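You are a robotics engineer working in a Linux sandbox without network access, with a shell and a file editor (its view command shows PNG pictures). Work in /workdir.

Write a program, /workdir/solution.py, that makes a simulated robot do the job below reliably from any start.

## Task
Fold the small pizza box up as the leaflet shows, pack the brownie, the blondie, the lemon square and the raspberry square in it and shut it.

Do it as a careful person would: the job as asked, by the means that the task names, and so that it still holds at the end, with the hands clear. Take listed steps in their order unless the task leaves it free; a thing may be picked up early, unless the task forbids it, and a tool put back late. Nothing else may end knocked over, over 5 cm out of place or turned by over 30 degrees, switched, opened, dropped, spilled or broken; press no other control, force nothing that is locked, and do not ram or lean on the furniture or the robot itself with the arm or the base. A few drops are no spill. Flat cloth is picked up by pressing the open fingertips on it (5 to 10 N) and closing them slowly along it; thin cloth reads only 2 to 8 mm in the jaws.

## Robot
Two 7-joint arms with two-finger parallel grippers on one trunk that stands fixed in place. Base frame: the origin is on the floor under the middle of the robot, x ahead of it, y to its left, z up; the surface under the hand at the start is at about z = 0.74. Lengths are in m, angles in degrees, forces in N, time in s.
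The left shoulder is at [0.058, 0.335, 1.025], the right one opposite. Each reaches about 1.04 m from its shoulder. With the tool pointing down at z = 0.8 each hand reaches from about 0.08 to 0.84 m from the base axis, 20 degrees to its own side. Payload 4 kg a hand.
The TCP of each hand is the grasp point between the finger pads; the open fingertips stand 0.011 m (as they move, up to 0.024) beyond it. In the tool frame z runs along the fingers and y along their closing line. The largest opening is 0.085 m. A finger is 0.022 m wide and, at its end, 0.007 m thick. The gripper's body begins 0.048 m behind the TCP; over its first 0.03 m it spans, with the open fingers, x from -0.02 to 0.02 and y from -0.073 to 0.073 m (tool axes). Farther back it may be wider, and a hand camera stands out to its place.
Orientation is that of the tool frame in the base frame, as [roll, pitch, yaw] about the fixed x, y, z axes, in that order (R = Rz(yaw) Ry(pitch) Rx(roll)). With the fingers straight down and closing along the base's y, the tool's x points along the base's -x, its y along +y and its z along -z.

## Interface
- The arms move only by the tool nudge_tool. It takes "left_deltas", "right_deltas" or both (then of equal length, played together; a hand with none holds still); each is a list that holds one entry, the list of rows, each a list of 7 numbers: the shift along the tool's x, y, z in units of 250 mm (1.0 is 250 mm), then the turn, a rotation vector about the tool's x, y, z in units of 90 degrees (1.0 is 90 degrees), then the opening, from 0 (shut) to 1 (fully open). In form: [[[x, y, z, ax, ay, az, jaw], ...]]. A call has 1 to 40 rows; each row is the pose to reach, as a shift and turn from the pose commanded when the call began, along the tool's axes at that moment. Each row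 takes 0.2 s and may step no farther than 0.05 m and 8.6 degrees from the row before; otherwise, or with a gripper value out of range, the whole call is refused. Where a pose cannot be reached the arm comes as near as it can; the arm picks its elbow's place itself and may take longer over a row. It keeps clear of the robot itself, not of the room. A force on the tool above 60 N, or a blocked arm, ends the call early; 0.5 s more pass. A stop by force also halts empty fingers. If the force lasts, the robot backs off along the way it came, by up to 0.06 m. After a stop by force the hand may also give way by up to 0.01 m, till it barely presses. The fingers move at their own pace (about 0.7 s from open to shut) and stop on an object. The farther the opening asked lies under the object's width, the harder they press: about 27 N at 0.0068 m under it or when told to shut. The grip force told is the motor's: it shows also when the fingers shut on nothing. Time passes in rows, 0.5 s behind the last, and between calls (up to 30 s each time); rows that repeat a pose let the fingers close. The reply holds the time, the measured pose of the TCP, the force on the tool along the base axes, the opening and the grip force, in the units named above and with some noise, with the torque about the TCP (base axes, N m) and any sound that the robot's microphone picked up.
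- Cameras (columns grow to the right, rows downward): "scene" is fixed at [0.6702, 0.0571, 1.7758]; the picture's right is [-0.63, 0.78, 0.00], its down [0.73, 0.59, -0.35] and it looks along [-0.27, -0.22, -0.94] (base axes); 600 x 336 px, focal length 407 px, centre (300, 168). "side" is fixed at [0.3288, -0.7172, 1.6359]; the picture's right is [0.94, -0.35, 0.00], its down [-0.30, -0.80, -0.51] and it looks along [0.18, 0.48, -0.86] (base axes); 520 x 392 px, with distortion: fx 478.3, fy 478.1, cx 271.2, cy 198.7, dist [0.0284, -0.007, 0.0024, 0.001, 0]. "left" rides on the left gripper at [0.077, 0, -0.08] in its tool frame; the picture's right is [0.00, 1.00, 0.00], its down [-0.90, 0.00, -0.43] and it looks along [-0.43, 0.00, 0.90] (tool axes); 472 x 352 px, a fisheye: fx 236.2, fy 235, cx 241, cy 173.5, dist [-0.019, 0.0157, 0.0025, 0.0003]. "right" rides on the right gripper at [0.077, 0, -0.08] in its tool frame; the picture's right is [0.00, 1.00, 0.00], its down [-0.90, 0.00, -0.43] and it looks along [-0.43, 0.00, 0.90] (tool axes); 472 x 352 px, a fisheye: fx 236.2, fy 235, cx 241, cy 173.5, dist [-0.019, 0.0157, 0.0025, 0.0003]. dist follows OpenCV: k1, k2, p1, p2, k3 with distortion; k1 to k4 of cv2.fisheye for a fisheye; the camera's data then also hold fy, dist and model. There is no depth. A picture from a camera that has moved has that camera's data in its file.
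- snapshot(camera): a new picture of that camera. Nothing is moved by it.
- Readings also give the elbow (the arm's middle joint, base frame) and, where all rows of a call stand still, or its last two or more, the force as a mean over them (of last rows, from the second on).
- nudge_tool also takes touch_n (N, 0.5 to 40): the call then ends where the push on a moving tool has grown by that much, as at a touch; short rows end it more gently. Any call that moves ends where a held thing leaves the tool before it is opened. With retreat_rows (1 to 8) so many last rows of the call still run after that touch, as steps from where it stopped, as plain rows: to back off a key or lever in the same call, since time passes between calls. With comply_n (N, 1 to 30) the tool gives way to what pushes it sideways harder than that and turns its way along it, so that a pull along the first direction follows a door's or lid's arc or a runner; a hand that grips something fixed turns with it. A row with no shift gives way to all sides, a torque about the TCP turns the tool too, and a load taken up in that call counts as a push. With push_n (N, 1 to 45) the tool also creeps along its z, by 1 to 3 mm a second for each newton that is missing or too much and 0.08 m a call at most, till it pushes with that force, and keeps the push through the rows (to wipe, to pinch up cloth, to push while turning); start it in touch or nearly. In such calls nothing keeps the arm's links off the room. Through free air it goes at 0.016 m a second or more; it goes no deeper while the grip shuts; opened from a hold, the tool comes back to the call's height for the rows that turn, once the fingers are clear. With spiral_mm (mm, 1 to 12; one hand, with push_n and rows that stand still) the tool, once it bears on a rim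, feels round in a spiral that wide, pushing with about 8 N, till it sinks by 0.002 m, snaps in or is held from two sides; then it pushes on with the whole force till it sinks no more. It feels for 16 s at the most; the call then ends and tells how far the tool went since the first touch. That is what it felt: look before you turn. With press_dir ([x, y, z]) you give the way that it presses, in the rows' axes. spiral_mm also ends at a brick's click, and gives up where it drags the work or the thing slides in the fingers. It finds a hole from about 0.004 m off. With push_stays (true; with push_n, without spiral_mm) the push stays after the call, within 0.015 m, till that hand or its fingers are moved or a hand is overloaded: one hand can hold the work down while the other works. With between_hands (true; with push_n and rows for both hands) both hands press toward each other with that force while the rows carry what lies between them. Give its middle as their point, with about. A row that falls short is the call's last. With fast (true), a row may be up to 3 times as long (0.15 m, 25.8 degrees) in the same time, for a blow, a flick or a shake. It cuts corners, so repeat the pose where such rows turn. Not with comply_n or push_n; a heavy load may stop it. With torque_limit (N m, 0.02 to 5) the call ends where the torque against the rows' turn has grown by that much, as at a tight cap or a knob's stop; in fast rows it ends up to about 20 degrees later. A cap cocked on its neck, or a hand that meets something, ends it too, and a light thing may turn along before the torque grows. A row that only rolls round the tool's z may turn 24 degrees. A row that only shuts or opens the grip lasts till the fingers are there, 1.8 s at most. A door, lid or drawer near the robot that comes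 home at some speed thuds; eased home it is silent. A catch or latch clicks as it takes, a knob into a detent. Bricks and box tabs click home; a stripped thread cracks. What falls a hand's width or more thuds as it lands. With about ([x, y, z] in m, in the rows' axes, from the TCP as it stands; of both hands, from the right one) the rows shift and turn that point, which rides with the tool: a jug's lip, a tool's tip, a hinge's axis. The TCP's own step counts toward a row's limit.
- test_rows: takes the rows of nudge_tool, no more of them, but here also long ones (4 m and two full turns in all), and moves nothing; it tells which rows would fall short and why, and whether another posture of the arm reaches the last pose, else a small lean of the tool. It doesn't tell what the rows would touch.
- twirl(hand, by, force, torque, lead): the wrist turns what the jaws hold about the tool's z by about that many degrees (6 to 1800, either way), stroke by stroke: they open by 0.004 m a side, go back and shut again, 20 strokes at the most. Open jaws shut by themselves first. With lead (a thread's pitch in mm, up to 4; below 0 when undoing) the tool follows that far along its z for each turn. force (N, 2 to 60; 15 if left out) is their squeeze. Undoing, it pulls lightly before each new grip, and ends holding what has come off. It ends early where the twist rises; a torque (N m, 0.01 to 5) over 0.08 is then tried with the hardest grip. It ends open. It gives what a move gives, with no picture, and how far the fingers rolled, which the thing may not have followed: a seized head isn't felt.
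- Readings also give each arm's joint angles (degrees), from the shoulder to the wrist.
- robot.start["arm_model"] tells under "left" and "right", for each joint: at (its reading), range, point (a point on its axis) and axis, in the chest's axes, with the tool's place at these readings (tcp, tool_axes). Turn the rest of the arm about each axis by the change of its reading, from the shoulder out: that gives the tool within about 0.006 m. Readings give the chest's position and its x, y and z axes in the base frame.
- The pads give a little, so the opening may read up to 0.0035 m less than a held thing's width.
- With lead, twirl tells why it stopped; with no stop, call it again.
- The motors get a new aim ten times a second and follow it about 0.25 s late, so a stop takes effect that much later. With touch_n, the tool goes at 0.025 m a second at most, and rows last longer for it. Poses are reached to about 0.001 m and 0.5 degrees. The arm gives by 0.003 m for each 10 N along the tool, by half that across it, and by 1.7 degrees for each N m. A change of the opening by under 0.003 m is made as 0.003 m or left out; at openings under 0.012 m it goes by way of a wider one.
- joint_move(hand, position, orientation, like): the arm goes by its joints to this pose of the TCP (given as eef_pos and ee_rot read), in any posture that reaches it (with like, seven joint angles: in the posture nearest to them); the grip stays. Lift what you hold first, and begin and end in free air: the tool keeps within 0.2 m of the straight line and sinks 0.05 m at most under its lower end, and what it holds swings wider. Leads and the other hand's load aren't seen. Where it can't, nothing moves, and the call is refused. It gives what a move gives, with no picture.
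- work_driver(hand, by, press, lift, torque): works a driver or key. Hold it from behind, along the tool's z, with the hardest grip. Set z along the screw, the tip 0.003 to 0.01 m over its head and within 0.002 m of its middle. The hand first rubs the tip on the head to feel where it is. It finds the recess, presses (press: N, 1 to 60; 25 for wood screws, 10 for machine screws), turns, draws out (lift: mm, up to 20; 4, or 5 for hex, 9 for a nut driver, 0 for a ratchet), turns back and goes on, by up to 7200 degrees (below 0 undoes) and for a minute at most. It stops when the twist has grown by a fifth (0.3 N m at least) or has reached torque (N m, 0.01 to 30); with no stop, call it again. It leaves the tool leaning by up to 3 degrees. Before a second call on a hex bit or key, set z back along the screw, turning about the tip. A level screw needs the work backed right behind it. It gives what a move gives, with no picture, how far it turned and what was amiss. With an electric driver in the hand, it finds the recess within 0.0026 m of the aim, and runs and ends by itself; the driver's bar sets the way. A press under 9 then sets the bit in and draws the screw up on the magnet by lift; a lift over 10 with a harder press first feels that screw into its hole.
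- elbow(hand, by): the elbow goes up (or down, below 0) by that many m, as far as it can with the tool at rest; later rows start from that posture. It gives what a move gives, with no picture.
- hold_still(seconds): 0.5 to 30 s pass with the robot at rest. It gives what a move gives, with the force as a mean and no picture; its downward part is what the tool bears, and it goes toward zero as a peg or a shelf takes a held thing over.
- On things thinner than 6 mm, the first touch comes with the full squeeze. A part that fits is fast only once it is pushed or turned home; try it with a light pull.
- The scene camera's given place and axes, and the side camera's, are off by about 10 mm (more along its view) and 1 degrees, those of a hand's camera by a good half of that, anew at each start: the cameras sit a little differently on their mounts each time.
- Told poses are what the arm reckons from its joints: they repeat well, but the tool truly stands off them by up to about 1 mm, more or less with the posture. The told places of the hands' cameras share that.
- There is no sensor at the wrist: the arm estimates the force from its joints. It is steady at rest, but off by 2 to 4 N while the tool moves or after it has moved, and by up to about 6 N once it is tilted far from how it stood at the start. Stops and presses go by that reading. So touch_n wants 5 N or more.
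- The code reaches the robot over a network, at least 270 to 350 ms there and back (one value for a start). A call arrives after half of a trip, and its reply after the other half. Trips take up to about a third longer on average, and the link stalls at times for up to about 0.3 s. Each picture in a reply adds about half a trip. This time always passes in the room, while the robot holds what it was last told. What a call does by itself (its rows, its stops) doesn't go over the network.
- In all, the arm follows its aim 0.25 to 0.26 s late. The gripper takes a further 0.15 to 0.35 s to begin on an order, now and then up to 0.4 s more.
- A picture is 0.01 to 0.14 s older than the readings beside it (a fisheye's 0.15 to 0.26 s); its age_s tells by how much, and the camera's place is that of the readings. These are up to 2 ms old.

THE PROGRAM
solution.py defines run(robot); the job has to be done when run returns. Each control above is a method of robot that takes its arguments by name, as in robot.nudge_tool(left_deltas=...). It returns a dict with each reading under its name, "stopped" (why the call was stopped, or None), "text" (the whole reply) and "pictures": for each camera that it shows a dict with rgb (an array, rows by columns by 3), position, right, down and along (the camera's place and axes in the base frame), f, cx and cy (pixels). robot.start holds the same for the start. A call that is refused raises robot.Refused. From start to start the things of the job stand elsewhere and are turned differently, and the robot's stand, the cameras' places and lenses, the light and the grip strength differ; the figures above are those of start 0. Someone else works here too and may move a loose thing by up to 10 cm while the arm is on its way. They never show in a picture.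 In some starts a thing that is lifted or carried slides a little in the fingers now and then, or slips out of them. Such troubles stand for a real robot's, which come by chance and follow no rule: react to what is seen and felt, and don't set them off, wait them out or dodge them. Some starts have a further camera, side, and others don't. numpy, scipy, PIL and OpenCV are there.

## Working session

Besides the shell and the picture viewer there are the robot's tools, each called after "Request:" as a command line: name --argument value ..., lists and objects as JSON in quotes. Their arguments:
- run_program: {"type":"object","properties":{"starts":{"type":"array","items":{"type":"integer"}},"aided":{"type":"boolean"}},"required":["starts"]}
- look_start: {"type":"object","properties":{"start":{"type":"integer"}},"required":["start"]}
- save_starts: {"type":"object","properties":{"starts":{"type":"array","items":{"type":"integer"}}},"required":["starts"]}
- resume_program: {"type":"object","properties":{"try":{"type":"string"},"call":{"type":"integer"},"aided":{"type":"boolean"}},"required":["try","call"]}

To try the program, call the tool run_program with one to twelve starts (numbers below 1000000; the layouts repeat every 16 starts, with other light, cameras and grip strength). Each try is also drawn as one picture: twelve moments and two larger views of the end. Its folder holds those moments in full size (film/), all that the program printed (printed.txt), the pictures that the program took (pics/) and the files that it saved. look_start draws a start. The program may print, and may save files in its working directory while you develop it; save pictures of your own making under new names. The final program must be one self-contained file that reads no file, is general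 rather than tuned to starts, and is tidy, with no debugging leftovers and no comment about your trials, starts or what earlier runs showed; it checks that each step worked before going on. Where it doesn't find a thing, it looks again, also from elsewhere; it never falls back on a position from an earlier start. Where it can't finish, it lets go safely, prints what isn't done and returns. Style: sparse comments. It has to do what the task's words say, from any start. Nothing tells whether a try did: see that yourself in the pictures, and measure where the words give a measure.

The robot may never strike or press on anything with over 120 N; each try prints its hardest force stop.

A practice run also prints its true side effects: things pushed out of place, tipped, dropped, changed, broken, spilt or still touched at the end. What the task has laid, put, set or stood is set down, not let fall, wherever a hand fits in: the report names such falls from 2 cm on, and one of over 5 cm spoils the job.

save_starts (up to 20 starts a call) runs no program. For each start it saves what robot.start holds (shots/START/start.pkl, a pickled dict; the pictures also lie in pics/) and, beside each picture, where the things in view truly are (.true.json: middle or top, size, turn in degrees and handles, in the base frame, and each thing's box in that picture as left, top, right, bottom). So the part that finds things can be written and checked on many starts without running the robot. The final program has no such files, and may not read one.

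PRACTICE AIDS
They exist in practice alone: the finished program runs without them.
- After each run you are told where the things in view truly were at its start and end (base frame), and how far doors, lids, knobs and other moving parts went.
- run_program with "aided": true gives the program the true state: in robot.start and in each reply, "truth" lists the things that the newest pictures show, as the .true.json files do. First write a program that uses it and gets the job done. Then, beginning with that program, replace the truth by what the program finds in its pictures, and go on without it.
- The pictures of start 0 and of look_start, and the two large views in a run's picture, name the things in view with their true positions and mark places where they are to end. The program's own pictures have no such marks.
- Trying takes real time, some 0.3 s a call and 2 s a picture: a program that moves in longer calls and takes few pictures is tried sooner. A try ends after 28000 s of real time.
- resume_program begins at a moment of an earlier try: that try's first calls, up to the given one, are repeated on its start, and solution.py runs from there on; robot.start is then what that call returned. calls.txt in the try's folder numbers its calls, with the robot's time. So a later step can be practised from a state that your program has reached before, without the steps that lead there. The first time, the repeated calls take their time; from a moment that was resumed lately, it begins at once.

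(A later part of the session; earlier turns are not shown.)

```bash
cd /workdir && ls -la . src dev && cat build.sh
```

```text
.:
total 192
drwxr-xr-x  8 agent agent  4096 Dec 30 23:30 .
drwxr-xr-x 22 root  root   4096 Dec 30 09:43 ..
-rw-r--r--  1 agent agent   248 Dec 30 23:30 build.sh
-rw-r--r--  1 agent agent   939 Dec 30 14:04 cam.py
drwxr-xr-x  2 agent agent  4096 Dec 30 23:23 dev
-rw-r--r--  1 agent agent 53437 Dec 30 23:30 full.py
-rw-r--r--  1 agent agent   624 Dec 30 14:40 hull.py
-rw-r--r--  1 agent agent   185 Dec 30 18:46 last.sh
-rw-r--r--  1 agent agent    52 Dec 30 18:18 mk.sh
drwxr-xr-x  2 agent agent  4096 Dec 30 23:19 pics
drwxr-xr-x 38 agent agent  4096 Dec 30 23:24 runs
-rw-r--r--  1 agent agent   655 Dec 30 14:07 sheet.py
drwxr-xr-x 18 agent agent  4096 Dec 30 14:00 shots
-rw-r--r--  1 agent agent 53437 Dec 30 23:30 solution.py
drwxr-xr-x  2 agent agent  4096 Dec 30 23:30 src
drwxr-xr-x  3 agent agent  4096 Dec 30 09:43 start0
-rw-r--r--  1 agent agent   856 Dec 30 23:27 t.py
-rw-r--r--  1 agent agent   966 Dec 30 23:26 t2.py
-rw-r--r--  1 agent agent  1257 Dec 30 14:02 tab.py

dev:
total 128
drwxr-xr-x 2 agent agent  4096 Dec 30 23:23 .
drwxr-xr-x 8 agent agent  4096 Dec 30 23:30 ..
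-rw-r--r-- 1 agent agent  1758 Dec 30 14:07 e1.py
-rw-r--r-- 1 agent agent   216 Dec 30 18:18 e10.py
-rw-r--r-- 1 agent agent    99 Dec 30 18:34 e11.py
-rw-r--r-- 1 agent agent   606 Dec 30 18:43 e12.py
-rw-r--r-- 1 agent agent   112 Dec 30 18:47 e13.py
-rw-r--r-- 1 agent agent   589 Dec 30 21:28 e14.py
-rw-r--r-- 1 agent agent   100 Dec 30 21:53 e15.py
-rw-r--r-- 1 agent agent   890 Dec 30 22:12 e16.py
-rw-r--r-- 1 agent agent  1314 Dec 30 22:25 e17.py
-rw-r--r-- 1 agent agent  1826 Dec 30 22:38 e18.py
-rw-r--r-- 1 agent agent   313 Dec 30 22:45 e19.py
-rw-r--r-- 1 agent agent  1886 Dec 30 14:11 e2.py
-rw-r--r-- 1 agent agent  1192 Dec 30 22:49 e20.py
-rw-r--r-- 1 agent agent   212 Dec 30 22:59 e21.py
-rw-r--r-- 1 agent agent   349 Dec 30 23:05 e22.py
-rw-r--r-- 1 agent agent  1994 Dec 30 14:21 e3.py
-rw-r--r-- 1 agent agent  1475 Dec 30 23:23 e30.py
-rw-r--r-- 1 agent agent  2858 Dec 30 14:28 e4.py
-rw-r--r-- 1 agent agent  1212 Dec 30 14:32 e5.py
-rw-r--r-- 1 agent agent  2108 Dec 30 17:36 e6.py
-rw-r--r-- 1 agent agent   917 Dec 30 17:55 e7.py
-rw-r--r-- 1 agent agent  2452 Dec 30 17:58 e8.py
-rw-r--r-- 1 agent agent  1191 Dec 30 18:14 e9.py
-rw-r--r-- 1 agent agent  7139 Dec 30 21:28 lib.py
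-rw-r--r-- 1 agent agent 13935 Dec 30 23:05 steps.py
-rw-r--r-- 1 agent agent  1449 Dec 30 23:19 vt.py

src:
total 72
drwxr-xr-x 2 agent agent  4096 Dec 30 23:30 .
drwxr-xr-x 8 agent agent  4096 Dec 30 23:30 ..
-rw-r--r-- 1 agent agent  5003 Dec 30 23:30 a_model.py
-rw-r--r-- 1 agent agent  9993 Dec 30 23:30 b_view.py
-rw-r--r-- 1 agent agent  9127 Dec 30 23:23 c_hands.py
-rw-r--r-- 1 agent agent  9982 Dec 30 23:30 d_work.py
-rw-r--r-- 1 agent agent 19332 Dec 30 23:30 e_job.py
cd /workdir; cat src/a_model.py src/b_view.py src/c_hands.py src/d_work.py src/e_job.py > full.py
cp full.py solution.py
if [ -n "$1" ]; then printf '\n\n%s\n' "$1" >> solution.py; cat dev/harness.py >> solution.py; fi
python3 -c "import solution"
```

```bash
cd /workdir && cat src/a_model.py src/b_view.py
```

```text
"""Fold a small pizza box from its flat blank, pack four cakes in it and shut it."""
import re
from collections import namedtuple
from functools import partial
from itertools import product

import cv2
import numpy as np
from scipy.ndimage import map_coordinates
from scipy.spatial.transform import Rotation

X, Y, Z = np.eye(3)
HANDS = ('left', 'right')
TABLE = 0.74

# Box frame: origin under the middle of the base, y toward the front wall, z up.
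CARD = 0.003
SIDE, EAR, WALL, RISE, RIM = 0.0864, 0.088, 0.0915, 0.051, 0.0069
WING, FLAP = 0.0825, 0.3155
SIDE_LENGTH, INNER_LENGTH, WING_LENGTH, FLAP_LENGTH = 0.051, 0.048, 0.0424, 0.0433
CAKE, CAKE_HEIGHT, BOARD = 0.052, 0.024, 0.01
SIDES = {1: 'far side', -1: 'near side'}
WINGS = {1: 'far wing', -1: 'near wing'}
EARS = {(1, 1): 'far front ear', (1, -1): 'far back ear', (-1, 1): 'near front ear', (-1, -1): 'near back ear'}


class Setback(Exception):
    """A step did not work out and has to be tried again."""


def cosd(a):
    return np.cos(np.radians(a))


def sind(a):
    return np.sin(np.radians(a))


def rot(axis, degrees):
    return Rotation.from_rotvec(np.asarray(axis, float) * np.radians(degrees)).as_matrix()


def wrap(angle, period=360):
    return (angle + period / 2) % period - period / 2


class Panel:
    """A piece of the blank, with points along its outline; it rises about its crease."""

    def __init__(self, parent, crease, out, corners):
        self.parent = parent
        self.crease = np.r_[crease, CARD / 2]
        self.axis = np.cross(np.r_[out, 0.0], Z)
        corners = np.c_[corners, np.full(len(corners), CARD / 2)]
        points, tangents, plain = [], [], []
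        for a, b in zip(corners, np.roll(corners, -1, axis=0)):
            length = np.linalg.norm(b - a)
            count = max(1, round(length / 0.006))
            for k in range(count):
                points.append(a + (b - a) * k / count)
                tangents.append((b - a) / length)
                plain.append(k > 0)
        self.points, self.tangents, self.plain = np.array(points), np.array(tangents), np.array(plain)


def make_panels():
    def band(y0, y1, half0, half1=None):
        half1 = half1 or half0
        return [(-half0, y0), (half0, y0), (half1, y1), (-half1, y1)]

    top, inner = WALL + RISE, WALL + RISE + RIM
    end = inner + INNER_LENGTH
    tabbed = [(0.083, inner), (0.0812, end), (0.066, end), (0.065, end + 0.0028), (0.031, end + 0.0028), (0.03, end)]
    panels = {
        'base': Panel(None, (0, 0), (0, 1), band(-WALL, WALL, SIDE)),
        'front wall': Panel('base', (0, WALL), (0, 1), band(WALL, top, SIDE)),
        'wall top': Panel('front wall', (0, top), (0, 1), band(top, inner, 0.083)),
        'inner wall': Panel('wall top', (0, inner), (0, 1), tabbed + [(-x, y) for x, y in tabbed[::-1]]),
        'back wall': Panel('base', (0, -WALL), (0, -1), band(-WALL, -top, SIDE)),
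        'lid': Panel('back wall', (0, -top), (0, -1), band(-top, -FLAP, WING)),
        'flap': Panel('lid', (0, -FLAP), (0, -1), band(-FLAP, -FLAP - FLAP_LENGTH, 0.078, 0.0653))}
    for s in (1, -1):
        edge = SIDE + SIDE_LENGTH
        panels[SIDES[s]] = Panel('base', (s * SIDE, 0), (s, 0),
                                 [(s * SIDE, -EAR), (s * edge, -EAR), (s * edge, EAR), (s * SIDE, EAR)])
        wing = [(WING, -0.1475), (0.1, -0.158), (0.1156, -0.1767), (0.1249, -0.199), (0.1249, -0.2928), (WING, -0.3095)]
        panels[WINGS[s]] = Panel('lid', (s * WING, 0), (s, 0), np.array(wing) * (s, 1))
        for t in (1, -1):
            ear = [(0.0885, EAR), (0.1355, EAR), (0.1355, 0.1303), (0.1242, 0.1473), (0.0885, 0.1473)]
            panels[EARS[s, t]] = Panel(SIDES[s], (0, t * EAR), (0, t), np.array(ear) * (s, t))
    return panels


PANELS = make_panels()


def arrange(state):
    """Turn and shift of every panel in the base frame, for the box's place and crease angles."""
    frames = {None: (rot(Z, state['yaw']), np.array([state['x'], state['y'], TABLE]))}
    for name, panel in PANELS.items():
        turn, shift = frames[panel.parent]
        if state.get(name):
            bend = rot(panel.axis, state[name])
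            turn, shift = turn @ bend, shift + turn @ (panel.crease - bend @ panel.crease)
        frames[name] = turn, shift
    return frames


def outlines(state):
    """Outline points on both faces of all panels, and the outlines' directions."""
    frames = arrange(state)
    faces, tangents = [], []
    for name, panel in PANELS.items():
        turn, shift = frames[name]
        middle = panel.points @ turn.T + shift
        faces.append([middle - turn[:, 2] * CARD / 2, middle + turn[:, 2] * CARD / 2])
        tangents.append(panel.tangents @ turn.T)
    return np.concatenate(faces, axis=1), np.concatenate(tangents)


OWNER = np.concatenate([[name] * len(panel.points) for name, panel in PANELS.items()])
PLAIN = np.concatenate([panel.plain for panel in PANELS.values()])
CUTS = np.cumsum([len(panel.points) for panel in PANELS.values()])[:-1]


BLOOM = 0.33  # pixels by which bright card spreads over the darker table


class View:
    """One picture with its camera. `mount` corrects the told camera: shift in m, turn in degrees."""

    def __init__(self, picture, name, mount):
        self.picture, self.name, self.mount = picture, name, mount
        self.rgb = np.asarray(picture['rgb'], np.float32)
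        self.axes = np.array([picture[k] for k in ('right', 'down', 'along')], float)
        smooth = cv2.GaussianBlur(self.rgb, (0, 0), 0.7) + 6
        self.warmth = np.log(smooth[..., 0] / smooth[..., 2])
        lit = self.warmth[smooth.max(axis=2) > 50]
        cold, warm = np.percentile(lit, [6, 94])
        self.cold, self.warm = np.clip(cold, -0.7, -0.25), np.clip(warm, 0.35, 0.8)
        self.level = (self.warmth - self.cold) / (self.warm - self.cold)
        self.table = self.level < 0.27
        self.card = self.level > 0.73

    def camera(self, mount=None):
        mount = self.mount if mount is None else mount
        axes = Rotation.from_rotvec(np.radians(mount[3:])).as_matrix() @ self.axes
        return np.array(self.picture['position']) + mount[:3] @ self.axes, axes

    def project(self, points, mount=None):
        lens = self.picture
        position, axes = self.camera(mount)
        x, y, z = np.moveaxis((points - position) @ axes.T, -1, 0)
        r = np.maximum(np.hypot(x, y), 1e-9)
        if lens.get('model') == 'fisheye':
            angle = np.arctan2(r, z)
            inside = np.minimum(angle, 1.3)
            scale = angle * np.polyval([*lens['dist'][::-1], 1], inside ** 2) / r
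        else:
            scale = 1 / np.maximum(z, 1e-3)
        return np.stack([lens['cx'] - 0.5 + lens['f'] * x * scale,
                         lens['cy'] - 0.5 + lens.get('fy', lens['f']) * y * scale], axis=-1)

    def sample(self, image, pixels, outside=np.nan):
        return map_coordinates(image.astype(np.float32), [pixels[..., 1], pixels[..., 0]], order=1, cval=outside)

    def silhouette(self, pixels):
        mask = np.zeros(self.level.shape, np.uint8)
        for panel in np.split(np.round(pixels * 16).astype(np.int32), CUTS, axis=1):
            for ring in (*panel, np.concatenate([panel[0], panel[1][::-1]])):
                cv2.fillPoly(mask, [ring], 1, shift=4)
        return mask

    def match(self, state, span):
        """Pairs the outline's points that should show against the table with edges in the picture.

        Also counts the points that the picture contradicts, with table inside them or card outside.
        """
        faces, tangents = outlines(state)
        pixels = self.project(faces)
        mask = self.silhouette(pixels)
        along = self.project(faces[0] + tangents * 1e-3) - pixels[0]
        normal = along[:, ::-1] * (1, -1) / (np.linalg.norm(along, axis=1)[:, None] + 1e-9)
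        index, normal = np.tile(np.arange(len(normal)), 2), np.concatenate([normal, -normal])
        face = (((pixels[1] - pixels[0])[index] * normal).sum(axis=1) > 0).astype(int)
        spot = pixels[face, index]
        free = PLAIN[index]
        for step in (2, 5):
            free = free & (self.sample(mask, spot + normal * step, 1) < 0.1)
        index, face, spot, normal = index[free], face[free], spot[free], normal[free]

        steps = np.arange(-span - 3, span + 3.1, 0.5)
        profile = self.sample(self.level, spot[:, None] + normal[:, None] * steps[:, None])
        before, after = profile[:, 6:-7], profile[:, 7:-6]
        crossing = (before >= 0.5) & (after < 0.5) & (profile[:, :-13] > 0.68) & (profile[:, 13:] < 0.3)
        distance = np.where(crossing, np.abs(steps[6:-7]), np.inf)
        best = distance.argmin(axis=1)
        rows = np.nonzero(crossing.any(axis=1))[0]
        high, low = before[rows, best[rows]], after[rows, best[rows]]
        offset = steps[6:-7][best[rows]] + 0.5 * (high - 0.5) / (high - low) - BLOOM
        wrong = (profile[:, :7] < 0.27).all(axis=1) | (profile[:, -7:] > 0.73).all(axis=1)
        return face[rows], index[rows], normal[rows], spot[rows] + normal[rows] * offset[:, None], wrong.sum()

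    def agreement(self, state):
        """Card pixels under the model less table pixels under it."""
        mask = self.silhouette(self.project(outlines(state)[0])) > 0
        return int(self.card[mask].sum()) - int(self.table[mask].sum())


def fit(views, state, free, spans=(12, 8, 5, 3, 3), mounts=()):
    """Moves the model onto the edges. `free` maps the state's keys that may change to their uncertainty.

    Returns the new state, the remaining uncertainties and the share of edges that lie on the model.
    """
    keys = list(free)
    spread = np.array([free[k] for k in keys] + [0.006, 0.006, 0.006, 0.7, 0.7, 0.7] * len(mounts))
    shared = {v.name: v.mount for v in views}
    origin = np.concatenate([[state.get(k, 0.0) for k in keys]] + [shared[name] for name in mounts])

    def unpack(change):
        values = origin + change * spread
        return {**state, **dict(zip(keys, values))}, dict(zip(mounts, values[len(keys):].reshape(-1, 6)))

    def errors(change):
        trial, moved = unpack(change)
        faces = outlines(trial)[0]
        return np.concatenate([((v.project(faces[face, index], moved.get(v.name)) - target) * normal).sum(axis=1)
                               for v, (face, index, normal, target, _) in zip(views, matches)])

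    change = np.zeros(len(origin))
    for span in spans:
        matches = [v.match(unpack(change)[0], span) for v in views]
        error = errors(change)
        slope = np.stack([(errors(change + step) - error) / 1e-3 for step in np.eye(len(change)) * 1e-3], axis=1)
        step = np.zeros_like(change)
        for _ in range(6):
            rest = error + slope @ step
            weight = 0.25 / (1 + (rest / (span / 4)) ** 2)
            normal_matrix = slope.T @ (slope * weight[:, None]) + np.eye(len(change))
            step = np.linalg.solve(normal_matrix, -slope.T @ (weight * error) - change)
        change += step
        for name, mount in unpack(change)[1].items():
            shared[name][:] = mount
    unsure = np.sqrt(np.diag(np.linalg.inv(normal_matrix))) * spread
    share = (np.abs(rest) < 2).sum() / max(len(rest) + sum(match[4] for match in matches), 25)
    return unpack(change)[0], dict(zip(keys, unsure)), share


CELL = 0.005
GRID = np.stack(np.meshgrid(np.arange(0.05, 1.0, CELL), np.arange(-1.0, 0.7, CELL), indexing='ij'), axis=-1)


def cells(points):
    """Column and row of table points in a map."""
    return ((points[..., :2] - GRID[0, 0]) / CELL)[..., ::-1]


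def seen_as(views, kind):
    """Map of how many views show table, or card, at each place."""
    points = np.dstack([GRID, np.full(GRID.shape[:2], TABLE)])
    return sum(view.sample(getattr(view, kind), view.project(points), 0) for view in views)


def footprint(state):
    mask = np.zeros(GRID.shape[:2], np.uint8)
    for panel in np.split(np.round(cells(outlines(state)[0][0]) * 16).astype(np.int32), CUTS):
        cv2.fillPoly(mask, [panel], 1, shift=4)
    return mask


def search(views, state):
    """The place anywhere on the table where the model, as it is folded, best covers card."""
    card, table = seen_as(views, 'card'), seen_as(views, 'table')
    evidence = ((card - table) / np.maximum(card + table, 1)).astype(np.float32)
    size, middle = 80, GRID[95, 170]
    evidence = np.pad(evidence, size)
    found = []
    for yaw in range(-180, 180, 4):
        inside = footprint({**state, 'x': middle[0], 'y': middle[1], 'yaw': yaw})
        around = cv2.dilate(inside, np.ones((9, 9), np.uint8)) - inside
        template = (inside - 2.0 * around)[95 - size:96 + size, 170 - size:171 + size].astype(np.float32)
        _, score, _, (column, row) = cv2.minMaxLoc(cv2.matchTemplate(evidence, template, cv2.TM_CCORR))
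        found.append((score, yaw, *GRID[row, column]))
    _, yaw, x, y = max(found)
    return {**state, 'x': x, 'y': y, 'yaw': yaw}


Cake = namedtuple('Cake', 'score place yaw colour')


def find_cakes(view, middle, reach, top):
    """Cake-sized squares at height `top` with four straight edges and a plain, warm face; the best first."""
    half = round(CAKE * 500)
    steps = np.arange(-round(reach * 1000), round(reach * 1000) + 1) / 1000
    across, along = np.meshgrid(steps, steps)
    shade = np.log(cv2.GaussianBlur(view.rgb, (0, 0), 0.6) + 10)
    found = []
    for yaw in range(-45, 45, 3):
        points = np.dstack([along, across, np.full_like(along, top)]) @ rot(Z, yaw).T + (*middle, 0)
        pixels = view.project(points).astype(np.float32)
        image = cv2.GaussianBlur(cv2.remap(shade, pixels, None, cv2.INTER_LINEAR), (0, 0), 1.0)
        shown = cv2.remap(np.ones(shade.shape[:2], np.float32), pixels, None, cv2.INTER_LINEAR) > 0.99
        slopes, sides = np.gradient(image, axis=(0, 1)), []
        for axis, order in enumerate((1, -1)):
            normal, oblique = (np.linalg.norm(cv2.blur(slopes[k], (7, 1)[::order]), axis=2) for k in (axis, 1 - axis))
            edge = cv2.blur(normal / (normal + 0.025 + 3 * oblique), (44, 1)[::order])
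            sides += [np.roll(edge, shift, axis) for shift in (-half, half)]
        colours = cv2.blur(image, (40, 40))
        mottle = np.sqrt(np.abs(cv2.blur(image ** 2, (40, 40)) - colours ** 2).mean(axis=2))
        score = 0.7 * np.mean(sides, axis=0) + 0.3 * np.min(sides, axis=0) - 1.5 * mottle
        score *= cv2.erode(shown.astype(np.uint8), np.ones((2 * half + 7,) * 2, np.uint8), borderValue=0)
        score *= (colours[..., 0] - colours[..., 2] > 0.2) & (colours[..., 0] > 3.6)
        for i, j in np.argwhere((score > 0.36) & (score == cv2.dilate(score, np.ones((21, 21), np.uint8)))):
            found.append(Cake(float(score[i, j]), points[i, j], yaw, colours[i, j]))
    cakes = []
    for cake in sorted(found, key=lambda cake: -cake.score):
        if all(np.linalg.norm(cake.place - other.place) > CAKE * 0.9 for other in cakes):
            cakes.append(cake)
    return cakes
```

```bash
cd /workdir && cat src/c_hands.py src/d_work.py
```

```text
Pose = namedtuple('Pose', 'position turn opening')


def fingertip(opening):
    """How far the fingers' ends stand beyond the TCP."""
    return np.sqrt(0.0575 ** 2 - (opening / 2 - 0.0057) ** 2) - 0.033


def pointing(heading, lean=(0, 0)):
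    """Tool pointing down with its camera toward `heading`, the wrist leaning toward x and y by `lean`."""
    return rot((-lean[1], lean[0], 0), 1) @ rot(Z, heading) @ np.diag([1.0, -1.0, -1.0])


def tip_at(point, turn, opening=0.0, offset=(0, 0)):
    """Pose that brings a point in the plane of the fingers' ends (tool x, y) to `point`."""
    return Pose(np.asarray(point, float) - turn @ (*offset, fingertip(opening)), turn, opening)


def shifted(pose, shift):
    return pose._replace(position=pose.position + shift)


class Arm:
    def __init__(self, start, hand):
        model = start['arm_model'][hand]
        self.at, self.points, self.axes = (np.array(model[k], float) for k in ('at', 'point', 'axis'))
        self.axes /= np.linalg.norm(self.axes, axis=1)[:, None]
        self.chest, self.tcp = np.array(start['chest position']), np.array(model['tcp'])
        self.turn = Rotation.from_matrix(np.array(model['tool_axes']).T).as_matrix()

    def forward(self, joints):
        """TCP, tool axes and the Jacobian (shift rows, then turn rows)."""
        turn, shift, points, axes = np.eye(3), self.chest, [], []
        for axis, point, angle in zip(self.axes, self.points, joints - self.at):
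            points.append(turn @ point + shift)
            axes.append(turn @ axis)
            bend = rot(axis, angle)
            turn, shift = turn @ bend, shift + turn @ (point - bend @ point)
        tcp = turn @ self.tcp + shift
        return tcp, turn @ self.turn, np.vstack([np.cross(axes, tcp - points).T, np.transpose(axes)])

    def elbow_up(self, position, turn):
        """Joint angles for a pose, with the elbow up and the third joint near -25 degrees."""
        joints = np.array([0.0, 20, -25, 90, 0, 70, 0])
        for i in range(60):
            tcp, axes, jacobian = self.forward(joints)
            error = np.r_[position - tcp, 0.3 * Rotation.from_matrix(turn @ axes.T).as_rotvec()]
            jacobian[3:] *= 0.3
            inverse = jacobian.T @ np.linalg.inv(jacobian @ jacobian.T + 1e-4 * np.eye(6))
            step = inverse @ error
            if i < 40:
                step += (np.eye(7) - inverse @ jacobian)[:, 2] * np.radians(-25 - joints[2]) * 0.3
            joints += np.degrees(step / max(1, np.abs(step).max() / 0.3))
        return joints


class Hands:
    """Plays paths of base-frame poses. `aim` is what a hand is to hold, `told` what the robot holds for it."""

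    def __init__(self, robot):
        self.robot, self.reply = robot, robot.start
        self.arms = {hand: Arm(robot.start, hand) for hand in HANDS}
        self.aim = {hand: Pose(*self.measured(hand), 0.085) for hand in HANDS}
        self.told = dict(self.aim)
        self.clicks = 0

    def call(self, name, **arguments):
        reply = getattr(self.robot, name)(**arguments)
        if 'left_eef_pos' in reply:
            self.reply = reply
        self.clicks += sum(line.count('click') for line in reply['text'].splitlines() if 'heard' in line)
        return reply

    def wait(self, seconds):
        self.call('hold_still', seconds=seconds)

    def measured(self, hand):
        turn = Rotation.from_euler('xyz', self.reply[hand + '_ee_rot'], degrees=True).as_matrix()
        return np.array(self.reply[hand + '_eef_pos']), turn

    def settle(self, hand):
        """Takes the measured pose as the commanded one; only for a hand that bears no load."""
        self.aim[hand] = self.told[hand] = Pose(*self.measured(hand), self.aim[hand].opening)

    def give(self, hand):
        """Metres that the tool yields per newton, as a matrix."""
        _, axes, jacobian = self.arms[hand].forward(np.array(self.reply[hand + '_joint angles']))
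        return 1.5e-4 * (np.eye(3) + np.outer(axes[:, 2], axes[:, 2])) + 1e-3 * jacobian[:3] @ jacobian[:3].T

    def load(self, hand):
        """Force on the tool, from how far it has yielded."""
        return np.linalg.solve(self.give(hand), self.measured(hand)[0] - self.aim[hand].position)

    def rows(self, paths, step, turn):
        rows = {hand: [] for hand in HANDS}
        last = dict(self.aim)
        for i in range(max(map(len, paths.values()))):
            goal = {**last, **{hand: path[min(i, len(path) - 1)] for hand, path in paths.items()}}
            spin = {hand: Rotation.from_matrix(last[hand].turn.T @ goal[hand].turn).as_rotvec(degrees=True)
                    for hand in HANDS}
            shift = {hand: goal[hand].position - last[hand].position for hand in HANDS}
            count = 1 + int(max(max(np.linalg.norm(shift[hand]) / step, np.linalg.norm(spin[hand]) / turn)
                                for hand in HANDS) - 1e-6)
            for hand, k in product(HANDS, np.arange(1, count + 1) / count):
                rows[hand].append(Pose(last[hand].position + shift[hand] * k,
                                       last[hand].turn @ rot(spin[hand], k), goal[hand].opening))
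            last = goal
        return rows

    def deltas(self, hand, rows):
        position, turn, _ = self.told[hand]
        return [[np.r_[turn.T @ (row.position - position) / 0.25,
                       Rotation.from_matrix(turn.T @ row.turn).as_rotvec(degrees=True) / 90,
                       np.clip(row.opening / 0.085, 0, 1)].tolist() for row in rows]]

    def move(self, left=None, right=None, step=0.04, turn=8, rest=0, **options):
        """Goes through the poses of both hands in step. Returns False if a touch ended the move."""
        paths = {hand: [path] if isinstance(path, Pose) else path for hand, path in zip(HANDS, (left, right)) if path}
        rows = {hand: path + path[-1:] * rest for hand, path in self.rows(paths, step, turn).items()}
        while rows['left']:
            batch = {hand: rows[hand][:40] for hand in HANDS if hand in paths or self.told[hand] is not self.aim[hand]}
            count = min(next((i for i, row in enumerate(path) if np.trace(self.told[hand].turn.T @ row.turn) < -0.9),
                             len(path)) for hand, path in batch.items())
            reply = self.call('nudge_tool', **options,
                              **{hand + '_deltas': self.deltas(hand, path[:count]) for hand, path in batch.items()})
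            stop = re.search(r'stopped in row (\d+)', reply['text'])
            count = min(count, int(stop[1])) if stop else count
            for hand, path in batch.items():
                self.aim[hand] = self.told[hand] = path[count - 1]
            rows = {hand: path[count:] for hand, path in rows.items()}
            for hand in HANDS:
                if reply['stopped'] or hand + ' hand out of reach' in reply['text']:
                    self.told[hand] = Pose(*self.measured(hand), self.aim[hand].opening)
            if reply['stopped'] and 'left the tool' not in reply['text']:
                for hand in HANDS:
                    self.settle(hand)
                if 'touch_n' in options:
                    return False
                raise Setback('the arm was stopped')
        return True

    def go(self, hand, path, **options):
        return self.move(**{hand: path}, **options)

    def route(self, hand, goal, height):
        """Up to `height` over the table, across, and down; the wrist turns the way its last joint allows."""
        start = self.aim[hand]
        first, last = (pose._replace(position=np.r_[pose.position[:2], max(pose.position[2], TABLE + height + 0.024)])
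                       for pose in (start, goal))
        middle = -50 if hand == 'left' else 20
        a, b = (middle + wrap(np.degrees(np.arctan2(pose.turn[1, 0], pose.turn[0, 0])) - middle)
                for pose in (start, goal))
        halfway = Pose((first.position + last.position) / 2, pointing((a + b) / 2), goal.opening)
        if abs(a - b) < 150:
            halfway = halfway._replace(turn=Rotation.from_matrix([start.turn, goal.turn]).mean().as_matrix())
        return [first, halfway, last, goal]

    def travel(self, left=None, right=None, height=0.11):
        goals = {hand: goal for hand, goal in zip(HANDS, (left, right)) if goal}
        self.move(**{hand: self.route(hand, goal, height) for hand, goal in goals.items()}, rest=1)
        for hand in goals:
            self.settle(hand)

    def ready(self):
        """Brings both arms, high over the table, into a posture from which all the work can be reached."""
        homes = {hand: Pose(np.array([0.40, 0.28 * s, TABLE + 0.36]), self.aim[hand].turn, 0.085)
                 for hand, s in zip(HANDS, (1, -1))}
        self.travel(**homes, height=0.33)
        for hand, heading in zip(HANDS, (90, -90)):
            position = homes[hand].position
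            like = self.arms[hand].elbow_up(position, pointing(heading))
            self.call('joint_move', hand=hand, position=position.tolist(), orientation=[180, 0, heading],
                      like=like.tolist())
            self.settle(hand)


PLACE = {'x': 0.01, 'y': 0.01, 'yaw': 3}
HOLD, DRAG = 32, 12  # newtons


def above(x, y, height, heading, opening=0.085):
    return Pose(np.array([x, y, TABLE + height]), pointing(heading), opening)


class Bench:
    """Knows where the box lies and how far it is folded, and keeps it in a place that both hands reach."""

    def __init__(self, robot):
        self.hands = Hands(robot)
        self.mounts = {hand: np.zeros(6) for hand in HANDS}
        self.state = {}
        self.table = self.clearance = self.goal = None
        self.holder = self.held = self.contact = None

    def point(self, point):
        return rot(Z, self.state['yaw']) @ point + (self.state['x'], self.state['y'], TABLE)

    def pose(self, point, heading, lean=(0, 0), opening=0.0, offset=(0, 0)):
        """A fingertip pose given in the box frame."""
        return tip_at(self.point(point), rot(Z, self.state['yaw']) @ pointing(heading, lean), opening, offset)

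    def resting(self, point, heading, lean=(0, 0)):
        """The shut fingers with their lowest corner at the height of `point`."""
        pose = self.pose(point, heading, lean)
        return shifted(pose, Z * (np.abs(pose.turn[2, :2]) @ (0.011, 0.007)))

    def pressed(self, hand, pose, force):
        """What to command for the hand to bear `force` (box frame) when it is stopped at `pose`."""
        return shifted(pose, -self.hands.give(hand) @ rot(Z, self.state['yaw']) @ force)

    def view(self, hand):
        return View(self.hands.call('snapshot', camera=hand)['pictures'][hand], hand, self.mounts[hand])

    def refit(self, views, spans=(14, 9, 5, 3, 3)):
        folded = {name: 10 if name in EARS.values() else 4 for name in PANELS if self.state.get(name)}
        state, unsure, share = fit(views, self.state, {**PLACE, **folded}, spans)
        if share < 0.6 or max(unsure['x'], unsure['y']) > 0.003:
            raise Setback('the box is not where it was')
        self.state = state

    def look(self, *hands):
        self.refit([self.view(hand) for hand in hands or HANDS])

    def measure(self, name, views, angles):
        """Finds a crease's angle from the silhouette; the one on record wins among equals."""
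        def score(angle):
            return sum(view.agreement({**self.state, name: angle}) for view in views) - abs(angle - self.state[name])

        self.state[name] = max(angles, key=score) or 0.1
        self.refit(views)
        return self.state[name]

    def survey(self):
        """Finds the blank, calibrates both hand cameras on it and maps the free table."""
        hands = self.hands
        hands.ready()
        views = [self.view(hand) for hand in HANDS]
        hands.travel(right=above(0.42, -0.2, 0.36, -90))
        views.append(self.view('right'))
        self.state = search(views, {})
        x, y, _ = self.point((0, -0.08, 0))
        x, y = np.clip(x, 0.36, 0.56), np.clip(y, -0.35, 0)
        tour = [('right', above(x - 0.06, y, 0.18, 0)), ('right', above(0.42, y - 0.1, 0.36, 90)),
                ('left', above(0.42, y + 0.1, 0.36, 90)), ('left', above(x - 0.06, y + 0.05, 0.18, 0)),
                ('left', above(x, y + 0.12, 0.2, -90))]
        for hand, pose in tour:
            hands.travel(**{'right': above(0.4, y - 0.3, 0.3, -90), hand: pose})
            views.append(self.view(hand))
        for mount in self.mounts.values():
            mount[:] = 0
        self.state, _, share = fit(views, self.state, PLACE, (20, 14, 10, 6, 4, 3, 3), HANDS)
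        if share < 0.85:
            raise Setback('the flat box was not found')
        self.map_table(views)

    def map_table(self, views):
        small = np.ones((3, 3), np.uint8)
        bare = cv2.morphologyEx((seen_as(views, 'table') > 0.5).astype(np.uint8), cv2.MORPH_OPEN, small)
        _, labels, sizes, _ = cv2.connectedComponentsWithStats(bare)
        bare = (labels == 1 + sizes[1:, cv2.CC_STAT_AREA].argmax()).astype(np.uint8)
        self.table = cv2.fillConvexPoly(np.zeros_like(bare), cv2.convexHull(cv2.findNonZero(bare)), 1)
        free = cv2.morphologyEx(bare | cv2.dilate(footprint(self.state), small), cv2.MORPH_CLOSE, small) & self.table
        taken = cv2.erode(self.table, small, iterations=3) & (1 - free)
        self.clearance = cv2.distanceTransform(1 - taken, cv2.DIST_L2, 5) * CELL

        # The room that the flat blank and the fingers around it need.
        x, y = np.meshgrid(np.arange(-40, 41) * CELL, np.arange(-80, 81) * CELL, indexing='ij')
        room = (x > -0.158) & (x < 0.175) & (y > -0.385) & (y < 0.16) | (abs(x) < 0.095) & (y > 0) & (y < 0.24)
        blocked = cv2.filter2D(1.0 - free, -1, room.astype(float))
        cost = 0.002 * blocked + np.abs(GRID - (0.45, -0.16)) @ (1, 0.7)
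        self.goal = np.r_[GRID.reshape(-1, 2)[cost.argmin()], 0]

    def park(self, *hands):
        self.holder = None if self.holder in hands else self.holder
        places = {'left': above(0.4, self.goal[1] + 0.33, 0.22, 45, 0.0),
                  'right': above(0.4, self.goal[1] - 0.33, 0.22, -45, 0.0)}
        self.hands.travel(**{hand: places[hand] for hand in hands})

    def withdraw(self):
        """Lets go and takes both hands straight up."""
        self.holder = None
        aims = self.hands.aim
        loose = {hand: Pose(*self.hands.measured(hand), aim.opening and min(aim.opening + 0.012, 0.085))
                 for hand, aim in aims.items()}
        self.hands.move(**loose, rest=3)
        self.hands.travel(**{hand: pose._replace(position=np.r_[pose.position[:2], max(pose.position[2], TABLE + 0.24)])
                             for hand, pose in loose.items()})

    def regroup(self):
        """Clears the hands and finds the box anew from above."""
        self.withdraw()
        self.park(*HANDS)
        views = []
        for y, heading in ((0.05, -90), (-0.2, -90)):
            self.hands.travel(right=above(min(self.goal[0], 0.45), self.goal[1] + y, 0.34, heading))
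            views.append(self.view('right'))
        self.park('right')
        self.state = search(views, self.state)
        self.refit(views, (16, 12, 8, 5, 3, 3))

    def drag_path(self, spots):
        """Places (x, y, yaw) that lead the box to its goal by the detour that keeps it clearest of things."""
        start = np.array([self.state[k] for k in PLACE])
        goal = np.r_[self.goal[:2], start[2] - np.clip(wrap(start[2]), -50, 50)]
        rim = outlines({**self.state, 'x': 0, 'y': 0, 'yaw': 0})[0][0, ::3]
        on_table = cv2.distanceTransform(self.table, cv2.DIST_L2, 5) * CELL

        def nearness(field, points, path, margin):
            turned = (points[:, 0] + 1j * points[:, 1]) * np.exp(1j * np.radians(path[:, 2:]))
            column, row = cells(np.dstack([turned.real, turned.imag]) + path[:, None, :2]).T
            return np.maximum(margin - map_coordinates(field, [row, column], order=1), 0).max(axis=0).mean()

        def cost(path):
            length = np.linalg.norm(np.diff(path * (1, 1, 0.003), axis=0), axis=1).sum()
            return nearness(self.clearance, rim, path, 0.025) + nearness(on_table, spots, path, 0.05) + 0.02 * length

        detours = [(start + goal) / 2 + (dx, dy, (goal[2] - start[2]) * ahead)
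                   for dx, dy, ahead in product(*[np.linspace(-0.08, 0.08, 9)] * 2, (-0.5, 0, 0.5))]
        return min((np.vstack([np.linspace(start, via, 8), np.linspace(via, goal, 8)[1:]]) for via in detours),
                   key=cost)

    def astray(self, slack):
        off = np.array([self.state[k] for k in PLACE]) - self.goal
        return np.hypot(*off[:2]) > 0.012 * slack or abs(wrap(off[2])) > 3 * slack

    def slide(self):
        """Draws the box to its goal under a fingertip of each hand."""
        hands = self.hands
        for _ in range(4):
            if not self.astray(1):
                return
            self.park(*HANDS)
            spots = np.array(sorted([(0, 0.03, CARD), (0, -0.229, CARD)], key=lambda spot: -self.point(spot)[1]))
            square = 90 * round(self.state['yaw'] / 90)
            grips = dict(zip(HANDS, zip(spots, (70 - square, -70 - square))))
            hands.travel(**{hand: self.pose(spot + Z * 0.04, heading) for hand, (spot, heading) in grips.items()})
            self.look()
            paths = {hand: [self.pose(spot + Z * z, heading) for z in (0.01, 0)] for hand, (spot, heading) in grips.items()}
            for place in self.drag_path(spots):
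                self.state.update(zip(PLACE, place))
                for hand, (spot, heading) in grips.items():
                    paths[hand].append(self.pressed(hand, self.pose(spot, heading), Z * DRAG))
            for hand, (spot, heading) in grips.items():
                paths[hand] += [self.pose(spot + Z * z, heading) for z in (0.01, 0.09)]
            hands.move(**paths, step=0.012, rest=1)
            self.refit([self.view(hand) for hand in HANDS], (30, 20, 12, 8, 5, 3))
        if self.astray(2):
            raise Setback('the box could not be slid into place')

    def hold(self, hand, spot, heading, lean):
        """Pins the card to the table with shut fingers, unless they do so already."""
        if (self.holder, self.held) == (hand, (spot, heading, lean)):
            return
        if self.astray(2.5):
            self.slide()
        self.park(*HANDS)
        self.hands.travel(**{hand: self.resting((*spot, 0.03), heading, lean)})
        self.look()
        self.holder, self.held = hand, (spot, heading, lean)
        self.contact = self.resting((*spot, CARD), heading, lean)
        self.hands.go(hand, [shifted(self.contact, Z * 0.008), self.contact, self.bracing(0 * Z)], step=0.006)
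        if self.hands.load(hand)[2] < HOLD / 2:
            raise Setback('the hand does not hold the box')

    def bracing(self, push):
        """The holding hand's pose that takes half of the other hand's sideways `push` off the table's friction."""
        return self.pressed(self.holder, self.contact, Z * HOLD + push * (0.5, 0.5, 0))
```

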